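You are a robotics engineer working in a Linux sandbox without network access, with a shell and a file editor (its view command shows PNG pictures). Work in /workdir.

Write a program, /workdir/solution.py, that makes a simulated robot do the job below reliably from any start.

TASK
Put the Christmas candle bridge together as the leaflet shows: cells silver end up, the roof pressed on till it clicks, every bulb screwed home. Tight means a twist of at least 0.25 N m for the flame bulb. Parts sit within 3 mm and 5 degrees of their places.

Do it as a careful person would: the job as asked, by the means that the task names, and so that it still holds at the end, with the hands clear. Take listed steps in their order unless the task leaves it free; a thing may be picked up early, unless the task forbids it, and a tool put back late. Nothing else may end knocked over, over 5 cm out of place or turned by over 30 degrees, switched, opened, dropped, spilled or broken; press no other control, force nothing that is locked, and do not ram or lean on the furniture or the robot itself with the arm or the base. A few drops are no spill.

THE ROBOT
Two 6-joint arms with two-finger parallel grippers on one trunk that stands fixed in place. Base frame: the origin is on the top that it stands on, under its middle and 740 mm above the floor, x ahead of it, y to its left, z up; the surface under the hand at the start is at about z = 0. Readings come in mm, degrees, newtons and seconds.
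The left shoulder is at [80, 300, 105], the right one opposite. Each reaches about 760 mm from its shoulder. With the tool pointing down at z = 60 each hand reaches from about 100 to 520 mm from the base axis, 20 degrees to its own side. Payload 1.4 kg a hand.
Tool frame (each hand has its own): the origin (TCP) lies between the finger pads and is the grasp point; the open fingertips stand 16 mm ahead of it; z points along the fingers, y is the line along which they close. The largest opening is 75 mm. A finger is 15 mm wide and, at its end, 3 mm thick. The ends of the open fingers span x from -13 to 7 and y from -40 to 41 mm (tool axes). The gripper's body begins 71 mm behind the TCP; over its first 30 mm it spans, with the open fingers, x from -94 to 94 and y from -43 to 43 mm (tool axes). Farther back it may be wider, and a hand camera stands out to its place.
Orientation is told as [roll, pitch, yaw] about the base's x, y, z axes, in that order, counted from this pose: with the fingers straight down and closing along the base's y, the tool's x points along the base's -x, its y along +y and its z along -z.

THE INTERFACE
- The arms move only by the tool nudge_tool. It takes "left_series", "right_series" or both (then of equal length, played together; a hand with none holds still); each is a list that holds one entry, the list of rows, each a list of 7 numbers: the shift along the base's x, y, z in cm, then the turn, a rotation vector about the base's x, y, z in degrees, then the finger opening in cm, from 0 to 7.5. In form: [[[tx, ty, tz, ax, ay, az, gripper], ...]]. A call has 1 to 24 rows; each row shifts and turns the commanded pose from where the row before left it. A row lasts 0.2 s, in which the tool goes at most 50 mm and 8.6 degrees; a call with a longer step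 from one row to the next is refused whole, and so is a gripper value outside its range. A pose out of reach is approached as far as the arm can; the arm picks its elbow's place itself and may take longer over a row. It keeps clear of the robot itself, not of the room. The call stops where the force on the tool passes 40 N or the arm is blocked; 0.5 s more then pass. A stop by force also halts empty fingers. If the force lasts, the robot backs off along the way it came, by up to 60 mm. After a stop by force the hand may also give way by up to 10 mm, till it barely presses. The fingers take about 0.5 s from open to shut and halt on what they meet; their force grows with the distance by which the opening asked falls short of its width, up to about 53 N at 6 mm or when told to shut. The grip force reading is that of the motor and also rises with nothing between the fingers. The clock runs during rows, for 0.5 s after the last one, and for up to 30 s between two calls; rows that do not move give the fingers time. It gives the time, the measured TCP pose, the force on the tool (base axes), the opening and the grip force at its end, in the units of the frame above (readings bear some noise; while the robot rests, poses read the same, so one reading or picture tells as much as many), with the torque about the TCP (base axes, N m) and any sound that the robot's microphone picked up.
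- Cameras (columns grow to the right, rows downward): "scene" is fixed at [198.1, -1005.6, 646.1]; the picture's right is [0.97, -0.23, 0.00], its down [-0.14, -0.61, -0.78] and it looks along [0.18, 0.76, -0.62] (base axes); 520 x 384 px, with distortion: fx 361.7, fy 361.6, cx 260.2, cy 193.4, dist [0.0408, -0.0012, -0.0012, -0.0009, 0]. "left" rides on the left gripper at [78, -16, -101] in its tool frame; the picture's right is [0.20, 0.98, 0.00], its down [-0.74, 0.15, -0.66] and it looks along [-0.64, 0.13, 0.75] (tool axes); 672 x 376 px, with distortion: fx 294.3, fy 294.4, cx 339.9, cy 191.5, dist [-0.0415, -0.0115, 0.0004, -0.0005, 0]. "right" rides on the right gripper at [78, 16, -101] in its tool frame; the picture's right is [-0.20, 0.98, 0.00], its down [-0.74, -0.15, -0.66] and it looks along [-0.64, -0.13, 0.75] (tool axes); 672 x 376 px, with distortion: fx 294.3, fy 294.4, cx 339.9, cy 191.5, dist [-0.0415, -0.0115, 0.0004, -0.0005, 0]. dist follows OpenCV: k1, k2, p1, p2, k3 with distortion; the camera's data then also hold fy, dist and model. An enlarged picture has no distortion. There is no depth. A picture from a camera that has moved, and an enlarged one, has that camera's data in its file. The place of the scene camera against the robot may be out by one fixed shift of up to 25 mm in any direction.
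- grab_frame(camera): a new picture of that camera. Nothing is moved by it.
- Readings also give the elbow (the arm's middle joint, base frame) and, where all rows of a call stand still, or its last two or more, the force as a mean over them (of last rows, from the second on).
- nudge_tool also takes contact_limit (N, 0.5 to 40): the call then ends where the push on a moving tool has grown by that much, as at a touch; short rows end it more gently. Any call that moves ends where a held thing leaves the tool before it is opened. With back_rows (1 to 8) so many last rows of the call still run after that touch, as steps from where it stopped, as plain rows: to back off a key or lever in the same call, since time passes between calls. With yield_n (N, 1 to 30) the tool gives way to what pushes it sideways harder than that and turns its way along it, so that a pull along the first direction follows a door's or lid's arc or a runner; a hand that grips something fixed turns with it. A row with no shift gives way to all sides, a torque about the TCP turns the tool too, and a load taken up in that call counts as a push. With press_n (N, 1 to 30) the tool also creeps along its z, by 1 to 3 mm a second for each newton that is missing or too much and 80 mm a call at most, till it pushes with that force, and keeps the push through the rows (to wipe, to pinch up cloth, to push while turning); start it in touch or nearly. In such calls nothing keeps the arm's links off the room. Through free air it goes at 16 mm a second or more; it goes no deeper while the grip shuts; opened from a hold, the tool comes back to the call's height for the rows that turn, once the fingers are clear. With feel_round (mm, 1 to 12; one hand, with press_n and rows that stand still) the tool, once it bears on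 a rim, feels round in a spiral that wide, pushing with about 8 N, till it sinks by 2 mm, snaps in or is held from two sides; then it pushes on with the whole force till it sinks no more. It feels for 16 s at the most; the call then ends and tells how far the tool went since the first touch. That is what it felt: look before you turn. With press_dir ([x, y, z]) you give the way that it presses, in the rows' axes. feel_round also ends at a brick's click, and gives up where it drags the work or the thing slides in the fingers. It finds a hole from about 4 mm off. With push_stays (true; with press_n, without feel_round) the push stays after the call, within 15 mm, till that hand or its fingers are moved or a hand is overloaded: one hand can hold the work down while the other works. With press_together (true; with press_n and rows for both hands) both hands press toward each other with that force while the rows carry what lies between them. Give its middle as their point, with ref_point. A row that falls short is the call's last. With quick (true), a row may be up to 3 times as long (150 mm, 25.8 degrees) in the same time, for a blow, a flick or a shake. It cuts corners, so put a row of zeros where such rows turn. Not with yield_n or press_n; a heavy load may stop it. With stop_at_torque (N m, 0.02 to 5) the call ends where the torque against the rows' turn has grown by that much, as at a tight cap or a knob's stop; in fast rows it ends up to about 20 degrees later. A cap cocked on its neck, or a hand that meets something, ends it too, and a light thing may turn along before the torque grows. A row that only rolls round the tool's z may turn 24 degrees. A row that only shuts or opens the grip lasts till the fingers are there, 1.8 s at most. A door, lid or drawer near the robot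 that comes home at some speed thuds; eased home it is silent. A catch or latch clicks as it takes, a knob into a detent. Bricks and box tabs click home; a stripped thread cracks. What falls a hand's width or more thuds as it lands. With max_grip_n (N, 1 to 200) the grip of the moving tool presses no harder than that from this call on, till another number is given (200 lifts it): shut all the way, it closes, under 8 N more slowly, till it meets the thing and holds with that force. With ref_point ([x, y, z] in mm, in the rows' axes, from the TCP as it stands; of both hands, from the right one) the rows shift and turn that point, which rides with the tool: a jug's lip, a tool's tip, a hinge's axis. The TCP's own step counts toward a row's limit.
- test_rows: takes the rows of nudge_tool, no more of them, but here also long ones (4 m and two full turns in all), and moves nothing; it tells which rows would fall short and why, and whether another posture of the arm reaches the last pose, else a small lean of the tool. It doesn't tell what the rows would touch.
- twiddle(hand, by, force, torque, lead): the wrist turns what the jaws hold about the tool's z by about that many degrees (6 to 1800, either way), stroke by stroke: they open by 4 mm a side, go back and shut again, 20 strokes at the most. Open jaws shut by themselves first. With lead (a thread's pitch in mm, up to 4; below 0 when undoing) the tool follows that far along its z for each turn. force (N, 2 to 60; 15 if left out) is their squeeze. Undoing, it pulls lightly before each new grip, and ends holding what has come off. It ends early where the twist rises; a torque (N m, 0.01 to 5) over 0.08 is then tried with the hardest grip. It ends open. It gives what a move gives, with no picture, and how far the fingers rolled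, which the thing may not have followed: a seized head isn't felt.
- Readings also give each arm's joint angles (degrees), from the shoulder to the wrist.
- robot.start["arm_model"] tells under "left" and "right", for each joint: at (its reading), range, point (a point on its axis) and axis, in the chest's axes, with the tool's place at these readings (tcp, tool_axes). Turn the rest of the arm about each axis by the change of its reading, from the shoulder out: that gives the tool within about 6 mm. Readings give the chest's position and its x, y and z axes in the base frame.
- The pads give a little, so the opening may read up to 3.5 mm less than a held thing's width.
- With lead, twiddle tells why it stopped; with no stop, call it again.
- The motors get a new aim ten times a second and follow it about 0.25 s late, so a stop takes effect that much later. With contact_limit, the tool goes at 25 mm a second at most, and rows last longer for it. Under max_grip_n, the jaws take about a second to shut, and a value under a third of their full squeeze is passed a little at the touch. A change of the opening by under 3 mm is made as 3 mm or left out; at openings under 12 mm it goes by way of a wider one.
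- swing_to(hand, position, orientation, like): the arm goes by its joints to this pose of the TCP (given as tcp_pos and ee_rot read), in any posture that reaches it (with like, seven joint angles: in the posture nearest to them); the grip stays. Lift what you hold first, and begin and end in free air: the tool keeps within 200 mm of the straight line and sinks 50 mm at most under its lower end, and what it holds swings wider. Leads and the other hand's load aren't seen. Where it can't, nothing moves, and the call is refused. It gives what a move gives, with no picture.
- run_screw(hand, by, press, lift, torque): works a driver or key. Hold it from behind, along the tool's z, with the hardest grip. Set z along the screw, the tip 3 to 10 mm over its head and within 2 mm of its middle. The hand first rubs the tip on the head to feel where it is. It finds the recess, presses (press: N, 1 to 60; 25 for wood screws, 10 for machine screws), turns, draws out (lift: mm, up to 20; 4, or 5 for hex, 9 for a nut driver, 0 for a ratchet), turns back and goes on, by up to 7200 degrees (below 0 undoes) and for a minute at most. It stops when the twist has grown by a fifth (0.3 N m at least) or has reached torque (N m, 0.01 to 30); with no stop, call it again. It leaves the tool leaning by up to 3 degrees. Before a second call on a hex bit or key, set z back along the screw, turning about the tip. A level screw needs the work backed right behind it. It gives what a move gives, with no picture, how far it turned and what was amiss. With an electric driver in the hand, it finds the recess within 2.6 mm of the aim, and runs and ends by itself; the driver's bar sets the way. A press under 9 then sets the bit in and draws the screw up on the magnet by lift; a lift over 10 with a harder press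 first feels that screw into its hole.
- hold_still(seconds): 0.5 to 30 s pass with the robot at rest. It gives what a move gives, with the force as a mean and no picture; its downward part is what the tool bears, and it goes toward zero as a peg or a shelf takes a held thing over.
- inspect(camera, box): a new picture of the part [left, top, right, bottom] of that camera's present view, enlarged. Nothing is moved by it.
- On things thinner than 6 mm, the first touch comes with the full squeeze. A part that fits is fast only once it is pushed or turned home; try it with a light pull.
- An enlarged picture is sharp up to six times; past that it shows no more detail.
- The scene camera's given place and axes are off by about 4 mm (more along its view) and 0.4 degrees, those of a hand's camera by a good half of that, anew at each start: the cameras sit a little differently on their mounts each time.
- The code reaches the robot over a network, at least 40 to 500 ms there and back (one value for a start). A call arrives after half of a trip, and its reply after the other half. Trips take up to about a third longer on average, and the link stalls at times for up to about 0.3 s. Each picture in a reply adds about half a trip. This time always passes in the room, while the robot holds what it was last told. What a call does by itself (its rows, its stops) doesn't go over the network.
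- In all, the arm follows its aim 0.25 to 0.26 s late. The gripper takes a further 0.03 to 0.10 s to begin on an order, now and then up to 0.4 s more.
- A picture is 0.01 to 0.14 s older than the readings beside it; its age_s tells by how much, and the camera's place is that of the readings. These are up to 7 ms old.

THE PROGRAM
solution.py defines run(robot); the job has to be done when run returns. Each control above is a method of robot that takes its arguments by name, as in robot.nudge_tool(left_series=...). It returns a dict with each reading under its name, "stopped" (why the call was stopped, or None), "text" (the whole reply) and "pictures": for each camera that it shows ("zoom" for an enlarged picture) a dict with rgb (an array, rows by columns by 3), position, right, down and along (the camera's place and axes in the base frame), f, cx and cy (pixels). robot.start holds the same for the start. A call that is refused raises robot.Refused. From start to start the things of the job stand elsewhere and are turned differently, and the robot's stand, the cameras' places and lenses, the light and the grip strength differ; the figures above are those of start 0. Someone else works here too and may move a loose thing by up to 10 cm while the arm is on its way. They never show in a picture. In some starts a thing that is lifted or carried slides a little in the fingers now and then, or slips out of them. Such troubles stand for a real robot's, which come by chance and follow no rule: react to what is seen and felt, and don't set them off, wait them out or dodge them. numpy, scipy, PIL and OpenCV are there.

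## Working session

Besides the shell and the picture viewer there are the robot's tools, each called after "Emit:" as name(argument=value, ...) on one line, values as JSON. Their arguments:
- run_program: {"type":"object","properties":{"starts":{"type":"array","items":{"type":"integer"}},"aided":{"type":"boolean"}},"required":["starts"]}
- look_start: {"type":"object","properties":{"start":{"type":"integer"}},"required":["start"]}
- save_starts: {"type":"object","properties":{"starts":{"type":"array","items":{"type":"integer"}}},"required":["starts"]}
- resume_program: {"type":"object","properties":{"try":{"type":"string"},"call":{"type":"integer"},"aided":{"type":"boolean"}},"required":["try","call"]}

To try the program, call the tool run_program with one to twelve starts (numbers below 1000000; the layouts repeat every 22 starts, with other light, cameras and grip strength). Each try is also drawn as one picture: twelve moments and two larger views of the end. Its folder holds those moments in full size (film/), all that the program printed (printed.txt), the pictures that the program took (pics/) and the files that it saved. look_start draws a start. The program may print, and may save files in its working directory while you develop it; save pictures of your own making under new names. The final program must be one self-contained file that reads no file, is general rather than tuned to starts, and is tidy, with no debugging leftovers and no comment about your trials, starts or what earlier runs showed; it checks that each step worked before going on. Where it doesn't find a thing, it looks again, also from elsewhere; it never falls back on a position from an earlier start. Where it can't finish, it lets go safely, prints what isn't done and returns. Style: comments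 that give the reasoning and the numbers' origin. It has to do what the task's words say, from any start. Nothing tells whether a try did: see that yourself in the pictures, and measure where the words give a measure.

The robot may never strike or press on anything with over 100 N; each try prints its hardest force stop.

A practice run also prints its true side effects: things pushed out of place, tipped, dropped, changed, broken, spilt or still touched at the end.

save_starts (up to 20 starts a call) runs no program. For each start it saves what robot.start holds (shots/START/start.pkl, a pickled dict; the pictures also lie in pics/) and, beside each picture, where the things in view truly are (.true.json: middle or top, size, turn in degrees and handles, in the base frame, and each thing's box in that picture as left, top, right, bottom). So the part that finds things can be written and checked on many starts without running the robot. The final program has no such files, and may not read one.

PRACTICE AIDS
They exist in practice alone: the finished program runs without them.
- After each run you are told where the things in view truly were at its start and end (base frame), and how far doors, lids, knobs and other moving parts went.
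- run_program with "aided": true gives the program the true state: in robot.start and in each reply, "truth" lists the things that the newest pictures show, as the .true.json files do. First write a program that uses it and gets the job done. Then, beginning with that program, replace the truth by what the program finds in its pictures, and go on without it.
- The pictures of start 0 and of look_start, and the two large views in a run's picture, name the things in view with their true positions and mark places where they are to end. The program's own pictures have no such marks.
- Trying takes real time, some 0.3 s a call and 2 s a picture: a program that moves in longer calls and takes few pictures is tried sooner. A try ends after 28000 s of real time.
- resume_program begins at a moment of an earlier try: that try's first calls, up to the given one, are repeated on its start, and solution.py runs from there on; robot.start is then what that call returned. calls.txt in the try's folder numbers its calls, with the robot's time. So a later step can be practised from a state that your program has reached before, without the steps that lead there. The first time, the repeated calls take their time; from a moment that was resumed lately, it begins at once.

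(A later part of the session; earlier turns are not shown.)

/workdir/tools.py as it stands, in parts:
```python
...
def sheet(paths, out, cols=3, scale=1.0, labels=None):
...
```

View /workdir/runs/050_start345/film.png

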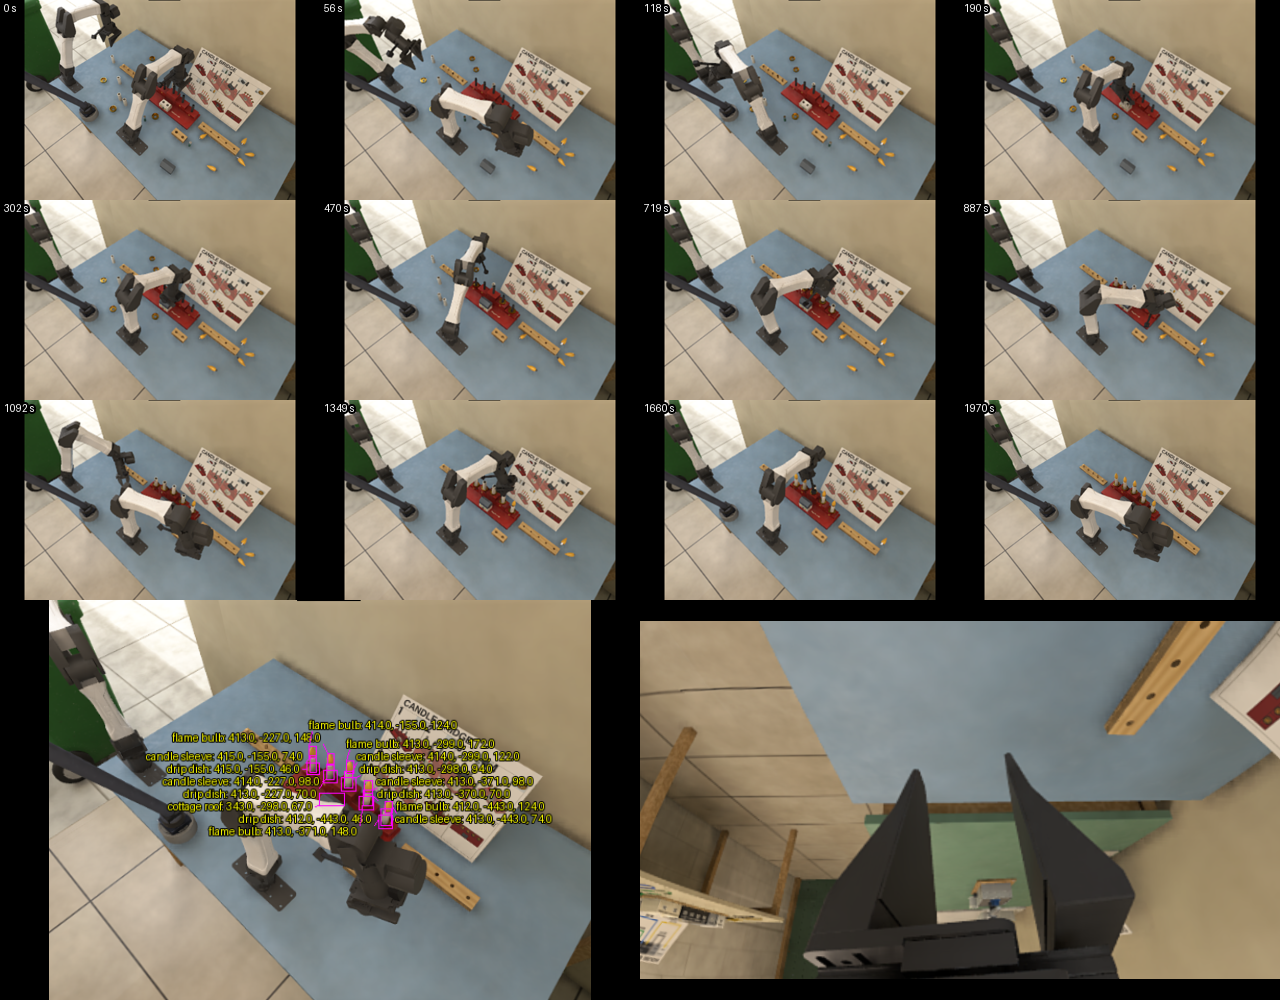

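View /workdir/tmp/a.png

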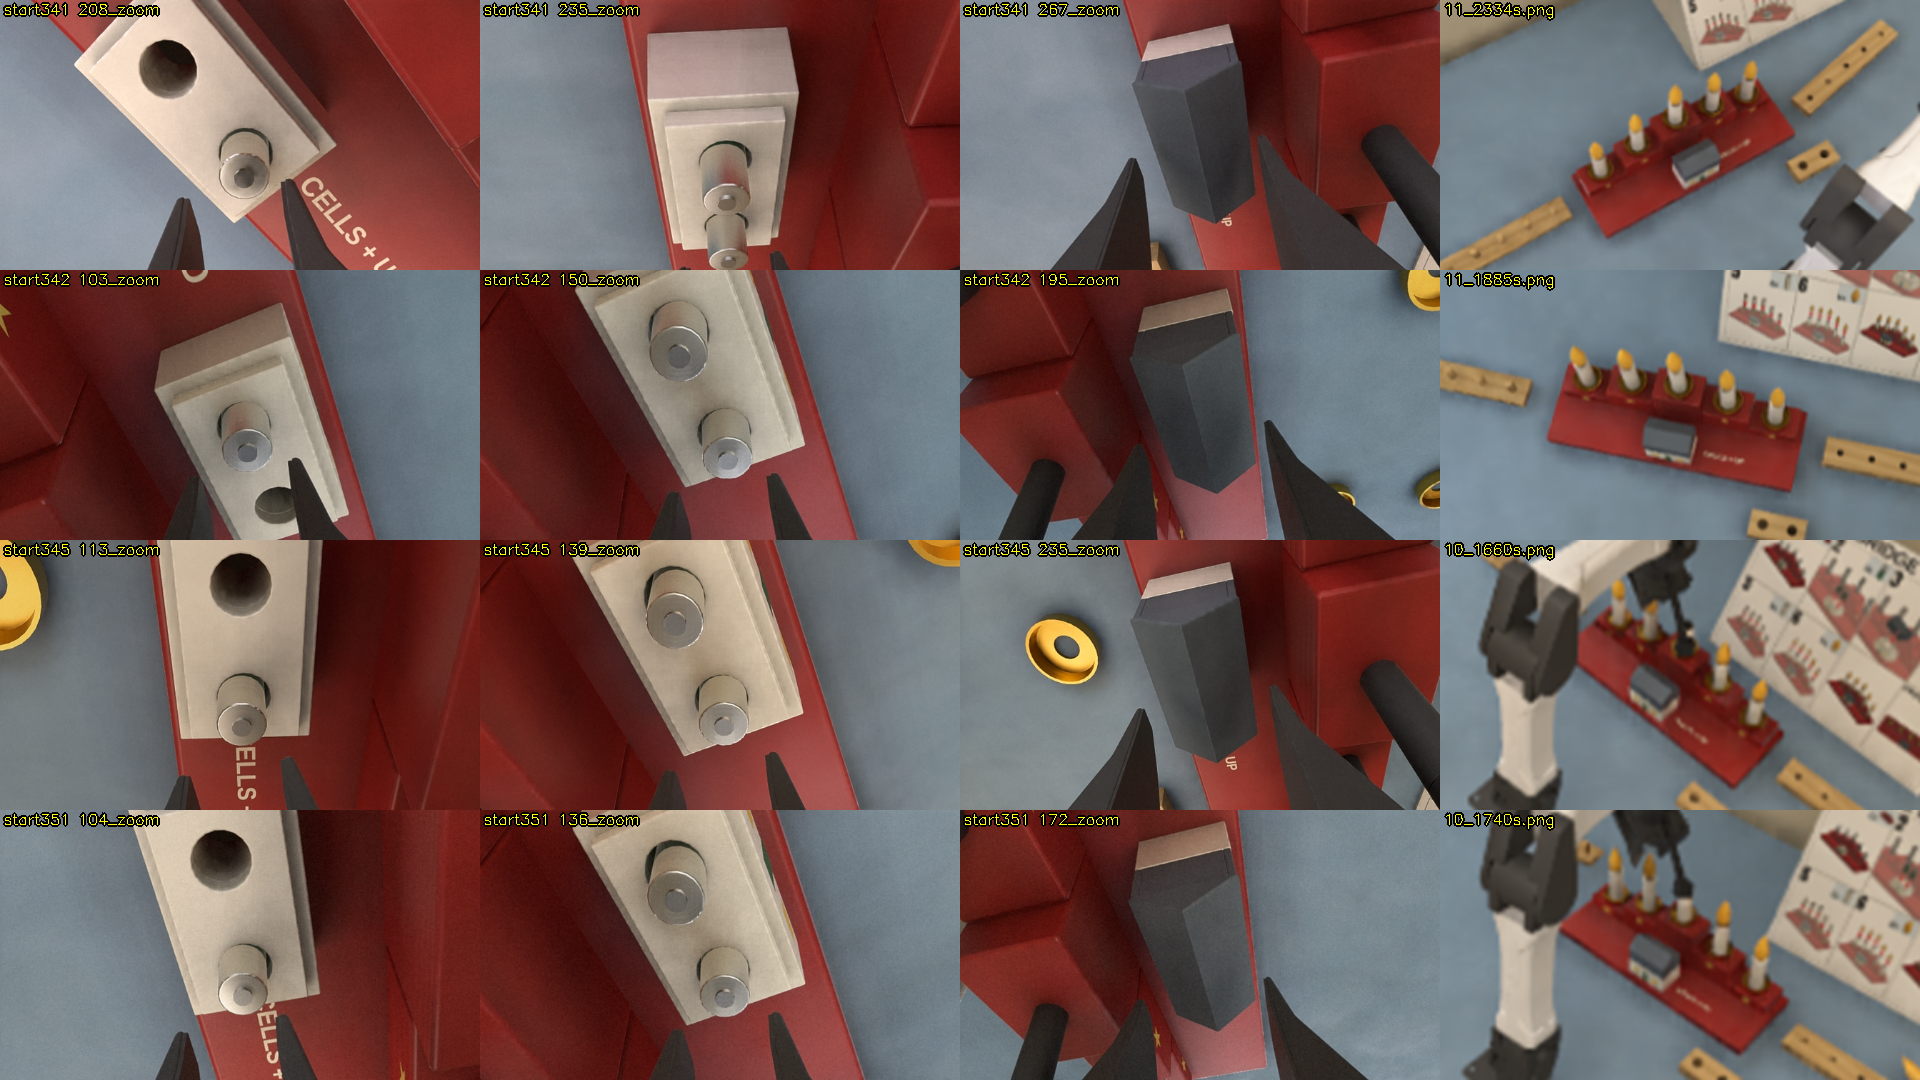

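View /workdir/runs/050_start351/film.png

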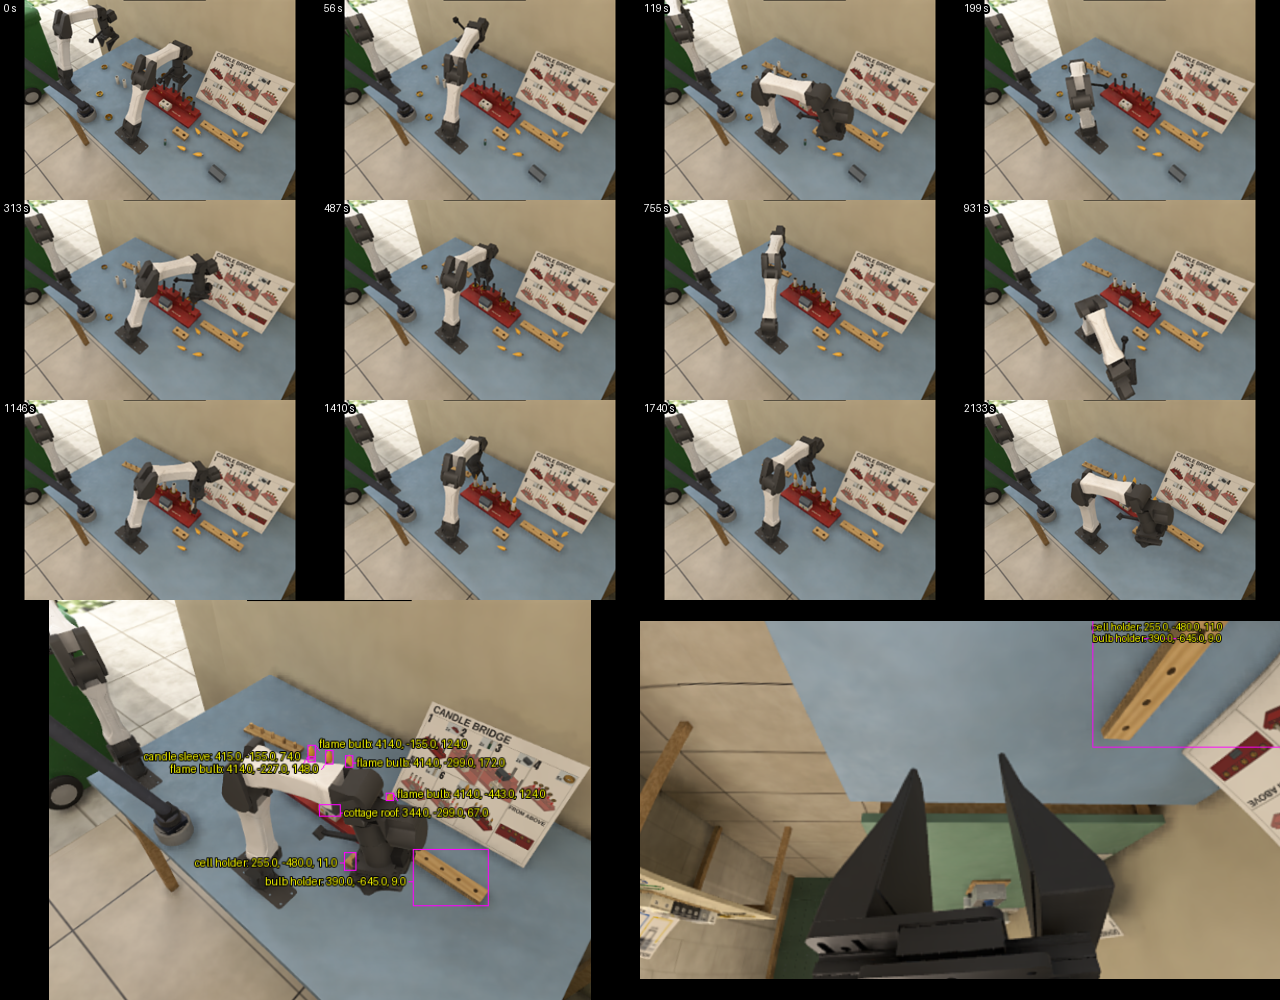

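```bash
cd /workdir && head -c 1200 runs/050_start351/calls.txt; echo; tail -5 runs/050_start351/calls.txt | cut -c1-300; for d in runs/048* runs/049* runs/050*; do echo "== $d $(md5sum < $d/solution.py | cut -c1-8)"; cat $d/printed.txt; grep -o -i -E "thud|crack|click|left the tool|slipped|clatter" $d/calls.txt | sort | uniq -c; done; ls runs/050_start351/pics | sort -n | tail -40 | tr '\n' ' '
```

```text
1 2.8 s nudge_tool
2 5.7 s nudge_tool
3 10.0 s nudge_tool
4 10.4 s grab_frame
5 14.2 s nudge_tool
6 17.1 s nudge_tool
7 17.5 s grab_frame
8 23.6 s nudge_tool
9 28.5 s nudge_tool
10 28.9 s grab_frame
11 30.6 s nudge_tool
12 36.4 s nudge_tool
13 42.2 s nudge_tool
14 44.1 s nudge_tool
15 44.5 s grab_frame
16 47.0 s nudge_tool
17 47.4 s grab_frame
18 50.1 s nudge_tool
19 50.6 s grab_frame
20 55.8 s nudge_tool
21 56.2 s grab_frame
22 59.4 s nudge_tool
23 59.8 s grab_frame
24 65.1 s nudge_tool
25 70.8 s nudge_tool
26 75.3 s nudge_tool
27 75.8 s grab_frame
28 78.8 s nudge_tool
29 79.3 s grab_frame
30 81.0 s nudge_tool
31 86.8 s nudge_tool
32 89.9 s nudge_tool
33 90.3 s grab_frame
34 93.5 s nudge_tool
35 93.9 s grab_frame
36 97.9 s nudge_tool
37 98.3 s grab_frame
38 101.7 s nudge_tool
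39 102.1 s grab_frame
40 104.6 s nudge_tool
41 105.0 s grab_frame
42 112.6 s nudge_tool
43 113.0 s grab_frame
44 119.2 s nudge_tool
45 120.7 s nudge_tool
46 125.1 s nudge_tool
47 125.7 s grab_frame
48 129.3 s nudge_tool
49 129.8 s grab_frame
50 135.9 s nudge_tool
51 137.3 s nudge_tool
52 137.7 s grab_frame
53 142.1 s nudge_tool
54 142.6 s grab_frame
55 148.0 s nudge_tool
56 148.5 s grab_frame
57 153.1 s nudge
1124 2125.0 s nudge_tool
1125 2125.4 s inspect
1126 2126.9 s nudge_tool
1127 2128.9 s nudge_tool
1128 2132.5 s nudge_tool
== runs/048_start333 80f2ba4d
The candle bridge is put together.
== runs/048_start336 80f2ba4d
the roof: the right hand does not get to its place
the roof: the roof is not where it was
The candle bridge is put together.
== runs/048_start339 80f2ba4d
dish 2: the dish has shifted in the fingers
dish 4: the dish does not sit in the fingers as it should
The candle bridge is put together.
== runs/049_start334 80f2ba4d
The candle bridge is put together.
== runs/049_start337 80f2ba4d
dish 3: the dish has shifted in the fingers
The candle bridge is put together.
== runs/049_start340 80f2ba4d
dish 5: the dish does not go in
sleeve 3: the sleeve does not go in
bulb 3: the bridge is not where it was
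bulb 3: the bridge is not where it was
The candle bridge is put together.
== runs/050_start341 80f2ba4d
sleeve 4: the right hand does not get to its place
The candle bridge is put together.
== runs/050_start342 80f2ba4d
bulb 5: the bulb is not where it was
bulb 2: the bulb does not sit in the fingers as it should
bulb 2: the bulb is not where it was
The candle bridge is put together.
== runs/050_start345 80f2ba4d
the roof: the roof does not sit in the fingers as it should
the roof: the roof is not where it was
The candle bridge is put together.
== runs/050_start351 80f2ba4d
The candle bridge is put together.
1096_zoom.json 1096_zoom.png 1099_right.json 1099_right.png 1100_zoom.json 1100_zoom.png 1102_right.json 1102_right.png 1103_zoom.json 1103_zoom.png 1105_zoom.json 1105_zoom.png 1107_zoom.json 1107_zoom.png 1110_zoom.json 1110_zoom.png 1113_zoom.json 1113_zoom.png 1115_right.json 1115_right.png 1116_zoom.json 1116_zoom.png 1124_zoom.json 1124_zoom.png 1132_zoom.json 1132_zoom.png 1140_zoom.json 1140_zoom.png 1148_zoom.json 1148_zoom.png 1158_zoom.json 1158_zoom.png 1168_zoom.json 1168_zoom.png 1178_zoom.json 1178_zoom.png 1185_zoom.json 1185_zoom.png 1192_zoom.json 1192_zoom.png 
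```

```bash
cd /workdir && cat tmp/pl.py; cat > tmp/last351.py <<'E'
from dev import *
d='runs/050_start351'
fs=sorted((f for f in glob.glob(d+'/pics/*.png') if not os.path.basename(f).startswith('000')),key=lambda f:int(os.path.basename(f).split('_')[0]))
n=len(fs)
pick=[fs[i] for i in (n-60,n-45,n-30,n-20,n-12,n-8,n-5,n-3,n-1)]
ims=[cv2.resize(cv2.imread(f),(600,338)) for f in pick]
sheet(ims,'tmp/b.png',3,1,labels=[os.path.basename(f) for f in pick])
E
./py tmp/last351.py
```

```text
# pl.py RUN from to [show n...] : list the pictures of a final-build try by call number
from dev import *
run=sys.argv[1]
calls=[l.split() for l in open(f'runs/{run}/calls.txt')]
shots=[(int(c[0]),float(c[1])) for c in calls if c[3] in('grab_frame','inspect')]
fs=sorted((f for f in glob.glob(f'runs/{run}/pics/*.png') if not os.path.basename(f).startswith('000')),key=lambda f:int(os.path.basename(f).split('_')[0]))
M={n:(t,f) for (n,t),f in zip(shots,fs[len(fs)-len(shots):])}
if sys.argv[2]=='show':
    ns=[int(a) for a in sys.argv[3:]]
    sheet([cv2.resize(cv2.imread(M[n][1]),(525,295),interpolation=cv2.INTER_CUBIC) for n in ns],'tmp/a.png',3,1,labels=ns)
else:
    print(len(shots),len(fs))
    for n,(t,f) in M.items():
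        if int(sys.argv[2])<=n<=int(sys.argv[3]):
            d=json.load(open(f[:-4]+'.json')); print(n,t,os.path.basename(f),np.round(d['position']).astype(int).tolist(),np.round(d['along'],2).tolist())
```

View /workdir/tmp/b.png

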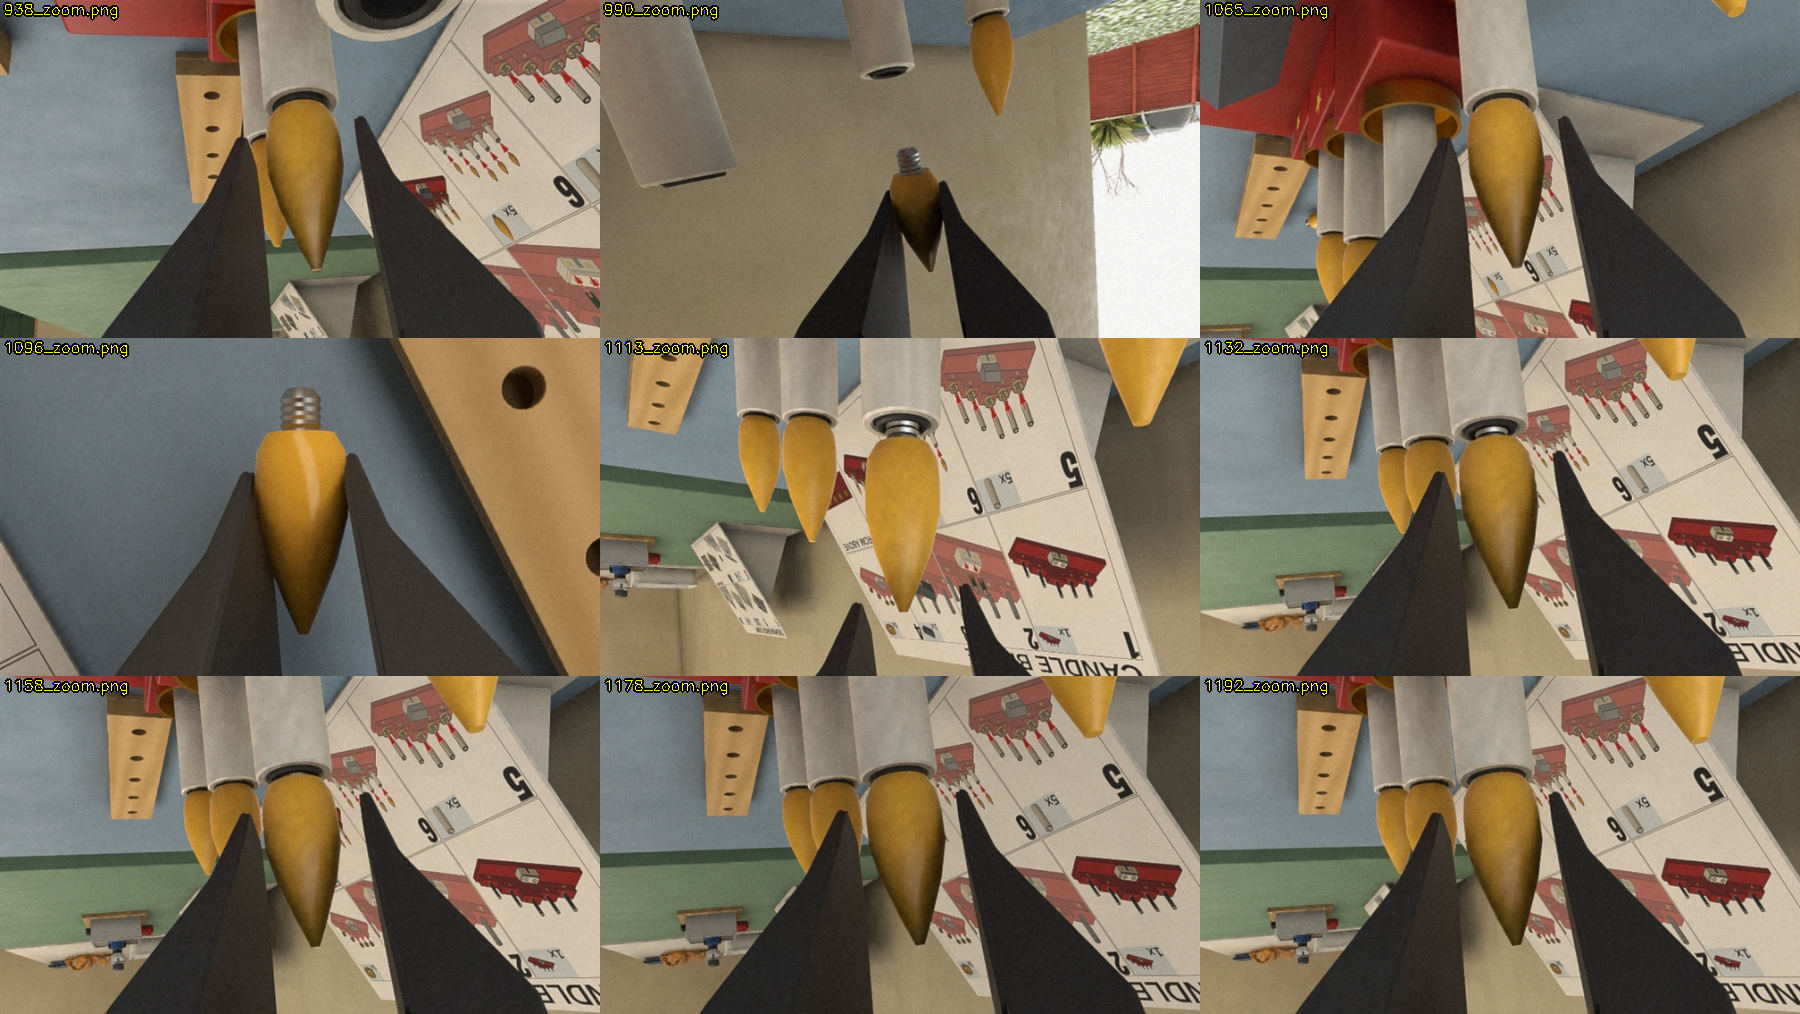

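```bash
cd /workdir && ./py tmp/pl.py 050_start342 700 1331 | awk '{print $1,$2,$3,$4,$5,$6,$7,$8,$9}' | head -220; ./py tmp/pl.py 050_start345 130 235
```

```text
448 448       
707 897.0 760_zoom.png [351, -156, 202] [0.48, -0.7, -0.53]
716 912.9 770_zoom.png [352, -155, 202] [0.47, -0.71, -0.53]
725 928.8 779_zoom.png [352, -154, 201] [0.48, -0.71, -0.52]
734 944.8 788_zoom.png [351, -154, 200] [0.48, -0.71, -0.52]
742 958.7 797_zoom.png [313, -214, 202] [0.8, -0.25, -0.54]
746 973.4 801_right.png [348, -522, 153] [-0.12, -0.69, -0.71]
747 973.7 802_zoom.png [348, -522, 153] [-0.12, -0.69, -0.71]
749 975.4 804_zoom.png [346, -523, 119] [-0.11, -0.7, -0.71]
755 982.7 810_zoom.png [346, -523, 148] [-0.12, -0.69, -0.71]
757 987.1 812_right.png [156, -697, 153] [-0.72, 0.09, -0.68]
758 987.2 813_zoom.png [156, -697, 153] [-0.72, 0.09, -0.68]
763 993.2 818_right.png [154, -698, 152] [-0.72, 0.1, -0.69]
765 996.9 820_right.png [77, -692, 183] [-0.17, 0.1, -0.98]
769 1006.2 824_right.png [52, -449, 302] [0.27, -0.63, -0.73]
772 1014.4 828_right.png [165, -502, 317] [-0.37, -0.19, -0.91]
774 1016.8 830_right.png [239, -531, 299] [-0.34, -0.14, -0.93]
776 1020.9 832_right.png [76, -718, 186] [-0.19, 0.09, -0.98]
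777 1021.1 833_zoom.png [76, -718, 186] [-0.19, 0.09, -0.98]
779 1022.6 835_zoom.png [78, -716, 161] [-0.19, 0.08, -0.98]
783 1027.4 839_zoom.png [80, -717, 189] [-0.18, 0.08, -0.98]
786 1035.9 842_right.png [285, 106, 163] [0.89, -0.43, 0.14]
787 1036.2 843_zoom.png [285, 106, 163] [0.89, -0.43, 0.14]
789 1037.9 845_zoom.png [287, 103, 140] [0.89, -0.44, 0.14]
791 1039.2 847_zoom.png [286, 104, 140] [0.89, -0.43, 0.14]
793 1040.6 849_zoom.png [284, 104, 139] [0.89, -0.43, 0.14]
795 1041.9 851_zoom.png [283, 106, 140] [0.89, -0.43, 0.14]
797 1043.2 853_zoom.png [282, 105, 136] [0.89, -0.42, 0.14]
801 1046.9 857_zoom.png [281, 106, 129] [0.9, -0.42, 0.14]
804 1049.8 860_zoom.png [283, 103, 164] [0.89, -0.42, 0.14]
806 1055.3 862_right.png [399, -78, 204] [0.11, 0.93, -0.34]
807 1055.5 863_zoom.png [399, -78, 204] [0.11, 0.93, -0.34]
817 1069.7 874_zoom.png [288, 60, 184] [0.95, -0.09, -0.29]
826 1084.5 883_zoom.png [289, 59, 184] [0.95, -0.09, -0.3]
834 1098.5 891_zoom.png [287, 56, 182] [0.95, -0.08, -0.3]
844 1115.0 901_zoom.png [288, 58, 183] [0.95, -0.08, -0.29]
851 1127.3 909_zoom.png [289, 56, 181] [0.95, -0.09, -0.3]
859 1140.7 917_zoom.png [288, 56, 179] [0.95, -0.09, -0.3]
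867 1154.0 925_zoom.png [288, 56, 179] [0.95, -0.09, -0.3]
876 1168.9 934_zoom.png [287, 56, 179] [0.95, -0.09, -0.29]
885 1183.3 943_zoom.png [288, 57, 179] [0.95, -0.09, -0.3]
894 1198.0 953_zoom.png [287, 56, 178] [0.95, -0.09, -0.3]
902 1210.6 961_zoom.png [319, -31, 178] [0.74, 0.6, -0.3]
906 1223.3 965_right.png [421, -340, 132] [0.54, -0.62, -0.57]
907 1223.5 966_zoom.png [421, -339, 132] [0.54, -0.62, -0.57]
909 1225.2 968_zoom.png [419, -338, 105] [0.55, -0.61, -0.58]
913 1230.0 972_zoom.png [420, -337, 131] [0.54, -0.6, -0.59]
916 1235.2 975_right.png [359, -393, 123] [0.83, 0.25, -0.51]
917 1235.4 976_zoom.png [359, -393, 123] [0.83, 0.25, -0.51]
922 1244.2 981_right.png [357, -393, 121] [0.83, 0.25, -0.5]
924 1249.8 983_right.png [304, -191, 326] [-0.15, -0.27, -0.95]
926 1260.4 986_right.png [350, -554, 138] [0.68, -0.48, -0.56]
927 1260.6 987_zoom.png [350, -554, 138] [0.68, -0.48, -0.56]
929 1262.3 989_zoom.png [346, -554, 104] [0.68, -0.48, -0.56]
935 1269.6 995_zoom.png [350, -554, 136] [0.69, -0.48, -0.55]
937 1273.0 997_right.png [223, -697, 141] [0.73, 0.3, -0.61]
938 1273.2 998_zoom.png [223, -697, 141] [0.73, 0.3, -0.61]
943 1279.4 1003_right.png [223, -696, 135] [0.73, 0.31, -0.61]
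945 1289.5 1005_right.png [353, -445, 69] [0.99, -0.11, -0.1]
946 1289.7 1006_zoom.png [353, -445, 69] [0.99, -0.11, -0.1]
948 1291.4 1008_zoom.png [350, -448, 40] [0.99, -0.12, -0.08]
952 1296.6 1012_zoom.png [354, -448, 70] [0.99, -0.12, -0.09]
954 1300.0 1014_right.png [63, -555, 82] [0.92, -0.36, -0.16]
955 1300.2 1015_zoom.png [63, -555, 82] [0.92, -0.36, -0.16]
960 1306.3 1020_right.png [64, -555, 78] [0.92, -0.36, -0.15]
962 1314.6 1022_right.png [339, -406, 70] [0.94, 0.33, -0.1]
963 1314.8 1023_zoom.png [339, -406, 70] [0.94, 0.33, -0.1]
965 1316.4 1026_zoom.png [340, -409, 40] [0.94, 0.33, -0.09]
969 1321.7 1030_zoom.png [342, -410, 70] [0.94, 0.34, -0.1]
971 1325.0 1032_right.png [219, -494, 64] [0.67, 0.74, -0.09]
972 1325.2 1033_zoom.png [219, -494, 64] [0.67, 0.74, -0.09]
977 1331.7 1038_right.png [226, -495, 61] [0.67, 0.74, -0.08]
979 1336.1 1040_right.png [297, -409, 181] [0.28, 0.18, -0.94]
982 1340.8 1043_right.png [77, -545, 317] [0.63, -0.28, -0.72]
985 1347.8 1046_right.png [445, -466, 295] [-0.46, -0.36, -0.81]
987 1351.6 1048_right.png [334, -394, 174] [-0.2, -0.07, -0.98]
988 1351.8 1049_zoom.png [333, -394, 174] [-0.2, -0.07, -0.98]
990 1353.5 1051_zoom.png [330, -394, 144] [-0.18, -0.08, -0.98]
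994 1358.9 1055_zoom.png [333, -391, 174] [-0.19, -0.07, -0.98]
997 1365.5 1058_right.png [317, -73, 177] [0.69, -0.71, 0.16]
998 1365.7 1059_zoom.png [317, -73, 177] [0.69, -0.71, 0.16]
1000 1367.2 1061_zoom.png [317, -75, 160] [0.68, -0.71, 0.16]
1002 1368.7 1063_zoom.png [318, -75, 159] [0.68, -0.71, 0.16]
1004 1370.4 1065_zoom.png [319, -74, 148] [0.69, -0.71, 0.15]
1007 1373.4 1068_zoom.png [318, -75, 184] [0.69, -0.71, 0.15]
1010 1380.5 1071_right.png [381, -288, 227] [0.26, 0.9, -0.36]
1011 1380.7 1072_zoom.png [381, -288, 227] [0.26, 0.9, -0.36]
1018 1392.2 1080_zoom.png [328, -83, 202] [0.66, -0.69, -0.29]
1025 1406.4 1087_zoom.png [327, -86, 202] [0.67, -0.68, -0.3]
1032 1420.4 1094_zoom.png [326, -84, 200] [0.67, -0.68, -0.29]
1039 1434.3 1101_zoom.png [326, -85, 199] [0.67, -0.68, -0.29]
1046 1448.3 1108_zoom.png [327, -84, 199] [0.67, -0.68, -0.29]
1055 1464.5 1118_zoom.png [326, -84, 198] [0.67, -0.68, -0.29]
1064 1480.4 1127_zoom.png [326, -83, 197] [0.67, -0.68, -0.29]
1072 1494.3 1135_zoom.png [292, -160, 199] [0.94, -0.11, -0.31]
1077 1505.9 1140_right.png [193, -620, 180] [-0.15, 0.1, -0.98]
1078 1506.1 1141_zoom.png [193, -620, 180] [-0.15, 0.1, -0.98]
1080 1507.8 1143_zoom.png [193, -617, 152] [-0.15, 0.08, -0.99]
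1084 1513.4 1147_zoom.png [196, -622, 181] [-0.15, 0.09, -0.98]
1087 1521.4 1150_right.png [294, 32, 183] [0.88, -0.44, 0.14]
1088 1521.7 1151_zoom.png [294, 32, 183] [0.88, -0.44, 0.14]
1090 1523.2 1153_zoom.png [291, 32, 161] [0.88, -0.44, 0.15]
1092 1524.5 1155_zoom.png [291, 33, 161] [0.88, -0.45, 0.15]
1094 1525.9 1157_zoom.png [292, 35, 162] [0.88, -0.45, 0.15]
1096 1527.2 1159_zoom.png [290, 33, 157] [0.88, -0.44, 0.15]
1098 1528.5 1161_zoom.png [290, 33, 158] [0.88, -0.44, 0.15]
1100 1529.9 1163_zoom.png [291, 34, 161] [0.88, -0.44, 0.15]
1102 1531.2 1165_zoom.png [290, 34, 160] [0.88, -0.44, 0.15]
1104 1532.6 1167_zoom.png [289, 33, 159] [0.88, -0.44, 0.15]
1108 1536.4 1171_zoom.png [290, 34, 153] [0.88, -0.44, 0.15]
1110 1538.1 1173_zoom.png [289, 32, 160] [0.88, -0.44, 0.15]
1112 1539.5 1175_zoom.png [289, 33, 160] [0.88, -0.44, 0.15]
1114 1540.8 1178_zoom.png [290, 34, 160] [0.88, -0.45, 0.15]
1118 1544.7 1182_zoom.png [294, 36, 153] [0.88, -0.45, 0.16]
1120 1546.6 1184_zoom.png [292, 35, 160] [0.88, -0.45, 0.16]
1122 1548.0 1186_zoom.png [290, 34, 158] [0.88, -0.45, 0.16]
1124 1549.3 1188_zoom.png [290, 34, 158] [0.88, -0.44, 0.16]
1126 1550.6 1190_zoom.png [289, 34, 158] [0.88, -0.44, 0.16]
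1130 1554.5 1194_zoom.png [289, 35, 150] [0.88, -0.44, 0.15]
1133 1557.6 1197_zoom.png [290, 33, 186] [0.88, -0.44, 0.15]
1135 1563.2 1199_right.png [403, -147, 230] [0.1, 0.93, -0.35]
1136 1563.3 1200_zoom.png [403, -147, 230] [0.1, 0.93, -0.35]
1144 1575.4 1208_zoom.png [292, 9, 204] [0.92, -0.25, -0.29]
1152 1589.9 1216_zoom.png [293, 5, 205] [0.92, -0.25, -0.29]
1160 1604.0 1224_zoom.png [295, 4, 205] [0.92, -0.25, -0.31]
1169 1619.0 1233_zoom.png [292, 6, 202] [0.92, -0.25, -0.29]
1176 1632.0 1241_zoom.png [296, 4, 203] [0.92, -0.25, -0.3]
1184 1645.8 1249_zoom.png [295, 6, 200] [0.92, -0.26, -0.29]
1192 1659.7 1257_zoom.png [295, 5, 200] [0.92, -0.26, -0.3]
1201 1674.8 1266_zoom.png [294, 7, 201] [0.92, -0.26, -0.3]
1210 1690.1 1275_zoom.png [294, 6, 200] [0.92, -0.25, -0.3]
1217 1701.7 1282_zoom.png [315, -95, 200] [0.79, 0.53, -0.31]
1222 1713.1 1288_right.png [332, -666, 176] [-0.21, 0.0, -0.98]
1223 1713.3 1289_zoom.png [332, -666, 176] [-0.21, 0.0, -0.98]
1225 1715.0 1291_zoom.png [335, -664, 150] [-0.21, -0.01, -0.98]
1229 1720.0 1295_zoom.png [336, -664, 176] [-0.21, 0.0, -0.98]
1232 1727.9 1298_right.png [303, -172, 204] [0.84, 0.54, 0.11]
1233 1728.1 1299_zoom.png [303, -172, 204] [0.84, 0.54, 0.11]
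1235 1729.6 1301_zoom.png [302, -172, 183] [0.83, 0.53, 0.13]
1237 1731.2 1303_zoom.png [304, -172, 181] [0.84, 0.53, 0.13]
1239 1732.5 1305_zoom.png [305, -173, 180] [0.84, 0.53, 0.13]
1241 1733.8 1307_zoom.png [305, -173, 180] [0.84, 0.53, 0.13]
1245 1737.8 1311_zoom.png [309, -170, 176] [0.84, 0.53, 0.12]
1247 1739.7 1313_zoom.png [307, -172, 181] [0.84, 0.53, 0.13]
1249 1741.4 1315_zoom.png [304, -173, 171] [0.83, 0.52, 0.22]
1251 1743.0 1317_zoom.png [304, -171, 170] [0.83, 0.52, 0.22]
1253 1744.3 1319_zoom.png [304, -170, 168] [0.83, 0.52, 0.21]
1256 1747.0 1322_zoom.png [305, -170, 163] [0.83, 0.52, 0.19]
1259 1750.1 1325_zoom.png [306, -170, 199] [0.83, 0.52, 0.19]
1261 1754.5 1327_right.png [405, -228, 220] [0.09, 0.99, -0.11]
1262 1754.7 1328_zoom.png [405, -228, 220] [0.09, 0.99, -0.11]
1269 1766.0 1335_zoom.png [310, -21, 197] [0.8, -0.59, -0.04]
1279 1783.9 1345_zoom.png [307, -24, 195] [0.81, -0.58, -0.04]
1287 1799.2 1353_zoom.png [306, -24, 195] [0.81, -0.58, -0.04]
1294 1813.3 1361_zoom.png [308, -23, 194] [0.81, -0.58, -0.04]
1302 1828.8 1369_zoom.png [308, -23, 195] [0.81, -0.58, -0.04]
1312 1846.4 1379_zoom.png [307, -21, 194] [0.81, -0.58, -0.05]
1321 1862.7 1388_zoom.png [306, -21, 193] [0.81, -0.59, -0.03]
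1328 1877.6 1395_zoom.png [309, -23, 190] [0.82, -0.58, -0.02]
479 479
130 214.3 156_zoom.png [31, -492, 162] [0.4, -0.52, -0.75]
135 223.2 161_right.png [31, -493, 163] [0.4, -0.52, -0.76]
137 226.3 164_right.png [-34, -467, 297] [0.5, -0.47, -0.73]
139 229.0 166_right.png [-22, -464, 306] [0.4, -0.2, -0.9]
141 232.9 168_right.png [22, -486, 162] [0.39, -0.53, -0.75]
142 233.1 169_zoom.png [22, -486, 162] [0.39, -0.53, -0.75]
145 237.2 172_right.png [-26, -453, 278] [0.57, -0.37, -0.73]
147 240.0 175_right.png [-94, -380, 278] [0.28, -0.63, -0.73]
149 244.1 177_right.png [86, -428, 290] [0.04, -0.68, -0.73]
151 247.2 179_right.png [340, -477, 328] [-0.35, -0.54, -0.77]
153 251.9 181_right.png [258, -137, 349] [0.07, 0.19, -0.98]
155 256.4 184_right.png [337, -377, 328] [-0.21, -0.33, -0.92]
157 261.6 186_right.png [89, -462, 162] [0.45, -0.48, -0.75]
158 261.8 187_zoom.png [89, -462, 162] [0.45, -0.48, -0.75]
160 263.6 189_zoom.png [88, -460, 131] [0.45, -0.5, -0.74]
164 268.8 193_zoom.png [90, -462, 160] [0.44, -0.48, -0.76]
166 272.2 196_right.png [360, -216, 202] [-0.15, -0.65, -0.75]
167 272.5 197_zoom.png [361, -216, 202] [-0.15, -0.65, -0.75]
169 274.0 199_zoom.png [360, -218, 183] [-0.12, -0.65, -0.75]
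171 275.6 201_zoom.png [360, -220, 180] [-0.13, -0.65, -0.75]
173 277.3 203_zoom.png [362, -221, 174] [-0.15, -0.64, -0.75]
175 279.3 205_zoom.png [360, -220, 180] [-0.14, -0.64, -0.76]
177 280.6 207_zoom.png [360, -220, 180] [-0.13, -0.64, -0.76]
179 282.0 209_zoom.png [359, -218, 179] [-0.13, -0.64, -0.76]
181 283.4 211_zoom.png [359, -219, 179] [-0.13, -0.64, -0.76]
183 285.1 213_zoom.png [360, -219, 175] [-0.15, -0.64, -0.75]
185 286.9 216_zoom.png [358, -219, 180] [-0.13, -0.64, -0.76]
187 288.2 218_zoom.png [359, -220, 179] [-0.13, -0.64, -0.76]
189 289.6 220_zoom.png [360, -220, 179] [-0.13, -0.64, -0.76]
191 291.0 222_zoom.png [360, -221, 179] [-0.14, -0.64, -0.75]
194 293.9 225_zoom.png [362, -221, 170] [-0.16, -0.64, -0.75]
196 295.5 227_zoom.png [362, -221, 169] [-0.16, -0.64, -0.76]
199 298.2 230_zoom.png [362, -221, 168] [-0.15, -0.64, -0.76]
203 302.5 235_zoom.png [364, -221, 207] [-0.15, -0.64, -0.76]
206 311.1 238_right.png [119, -177, 134] [-0.02, 0.83, -0.56]
207 311.3 239_zoom.png [119, -177, 134] [-0.02, 0.83, -0.56]
209 313.1 241_zoom.png [118, -180, 103] [-0.02, 0.85, -0.53]
214 320.1 247_zoom.png [119, -177, 135] [-0.03, 0.83, -0.56]
217 328.5 250_right.png [394, -343, 217] [0.14, -0.8, -0.58]
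218 328.7 251_zoom.png [394, -343, 217] [0.14, -0.8, -0.58]
220 330.3 253_zoom.png [392, -342, 212] [0.15, -0.81, -0.57]
222 331.6 255_zoom.png [393, -343, 211] [0.15, -0.81, -0.57]
225 334.6 258_zoom.png [395, -344, 202] [0.14, -0.8, -0.58]
227 340.1 261_zoom.png [394, -342, 138] [0.14, -0.8, -0.58]
230 344.5 264_zoom.png [394, -341, 175] [0.14, -0.8, -0.58]
233 353.7 267_right.png [273, 58, 133] [-0.44, 0.73, -0.53]
234 353.9 268_zoom.png [273, 58, 133] [-0.44, 0.73, -0.53]
```

```bash
cd /workdir && ./py tmp/pl.py 050_start342 show 749 755 757 763 765 777 909 913 916 922 929 935 937 943 948 952 954 960 965 969 971 977 979 988 && cp tmp/a.png tmp/c.png; ./py tmp/pl.py 050_start345 110 130;  ./py tmp/pl.py 050_start345 show $(./py tmp/pl.py 050_start345 116 165 | tail -n +2 | awk '{print $1}' | head -18)
```

```text
479 479
112 190.4 136_zoom.png [308, -366, 163] [0.26, 0.67, -0.7]
115 194.1 139_zoom.png [308, -366, 200] [0.26, 0.66, -0.7]
118 201.8 143_right.png [99, -476, 164] [-0.09, -0.66, -0.75]
119 202.0 144_zoom.png [99, -476, 164] [-0.09, -0.66, -0.75]
121 203.5 146_zoom.png [99, -475, 134] [-0.08, -0.67, -0.74]
126 209.8 151_zoom.png [99, -477, 165] [-0.08, -0.65, -0.76]
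129 214.1 155_right.png [31, -492, 162] [0.4, -0.52, -0.75]
130 214.3 156_zoom.png [31, -492, 162] [0.4, -0.52, -0.75]
```

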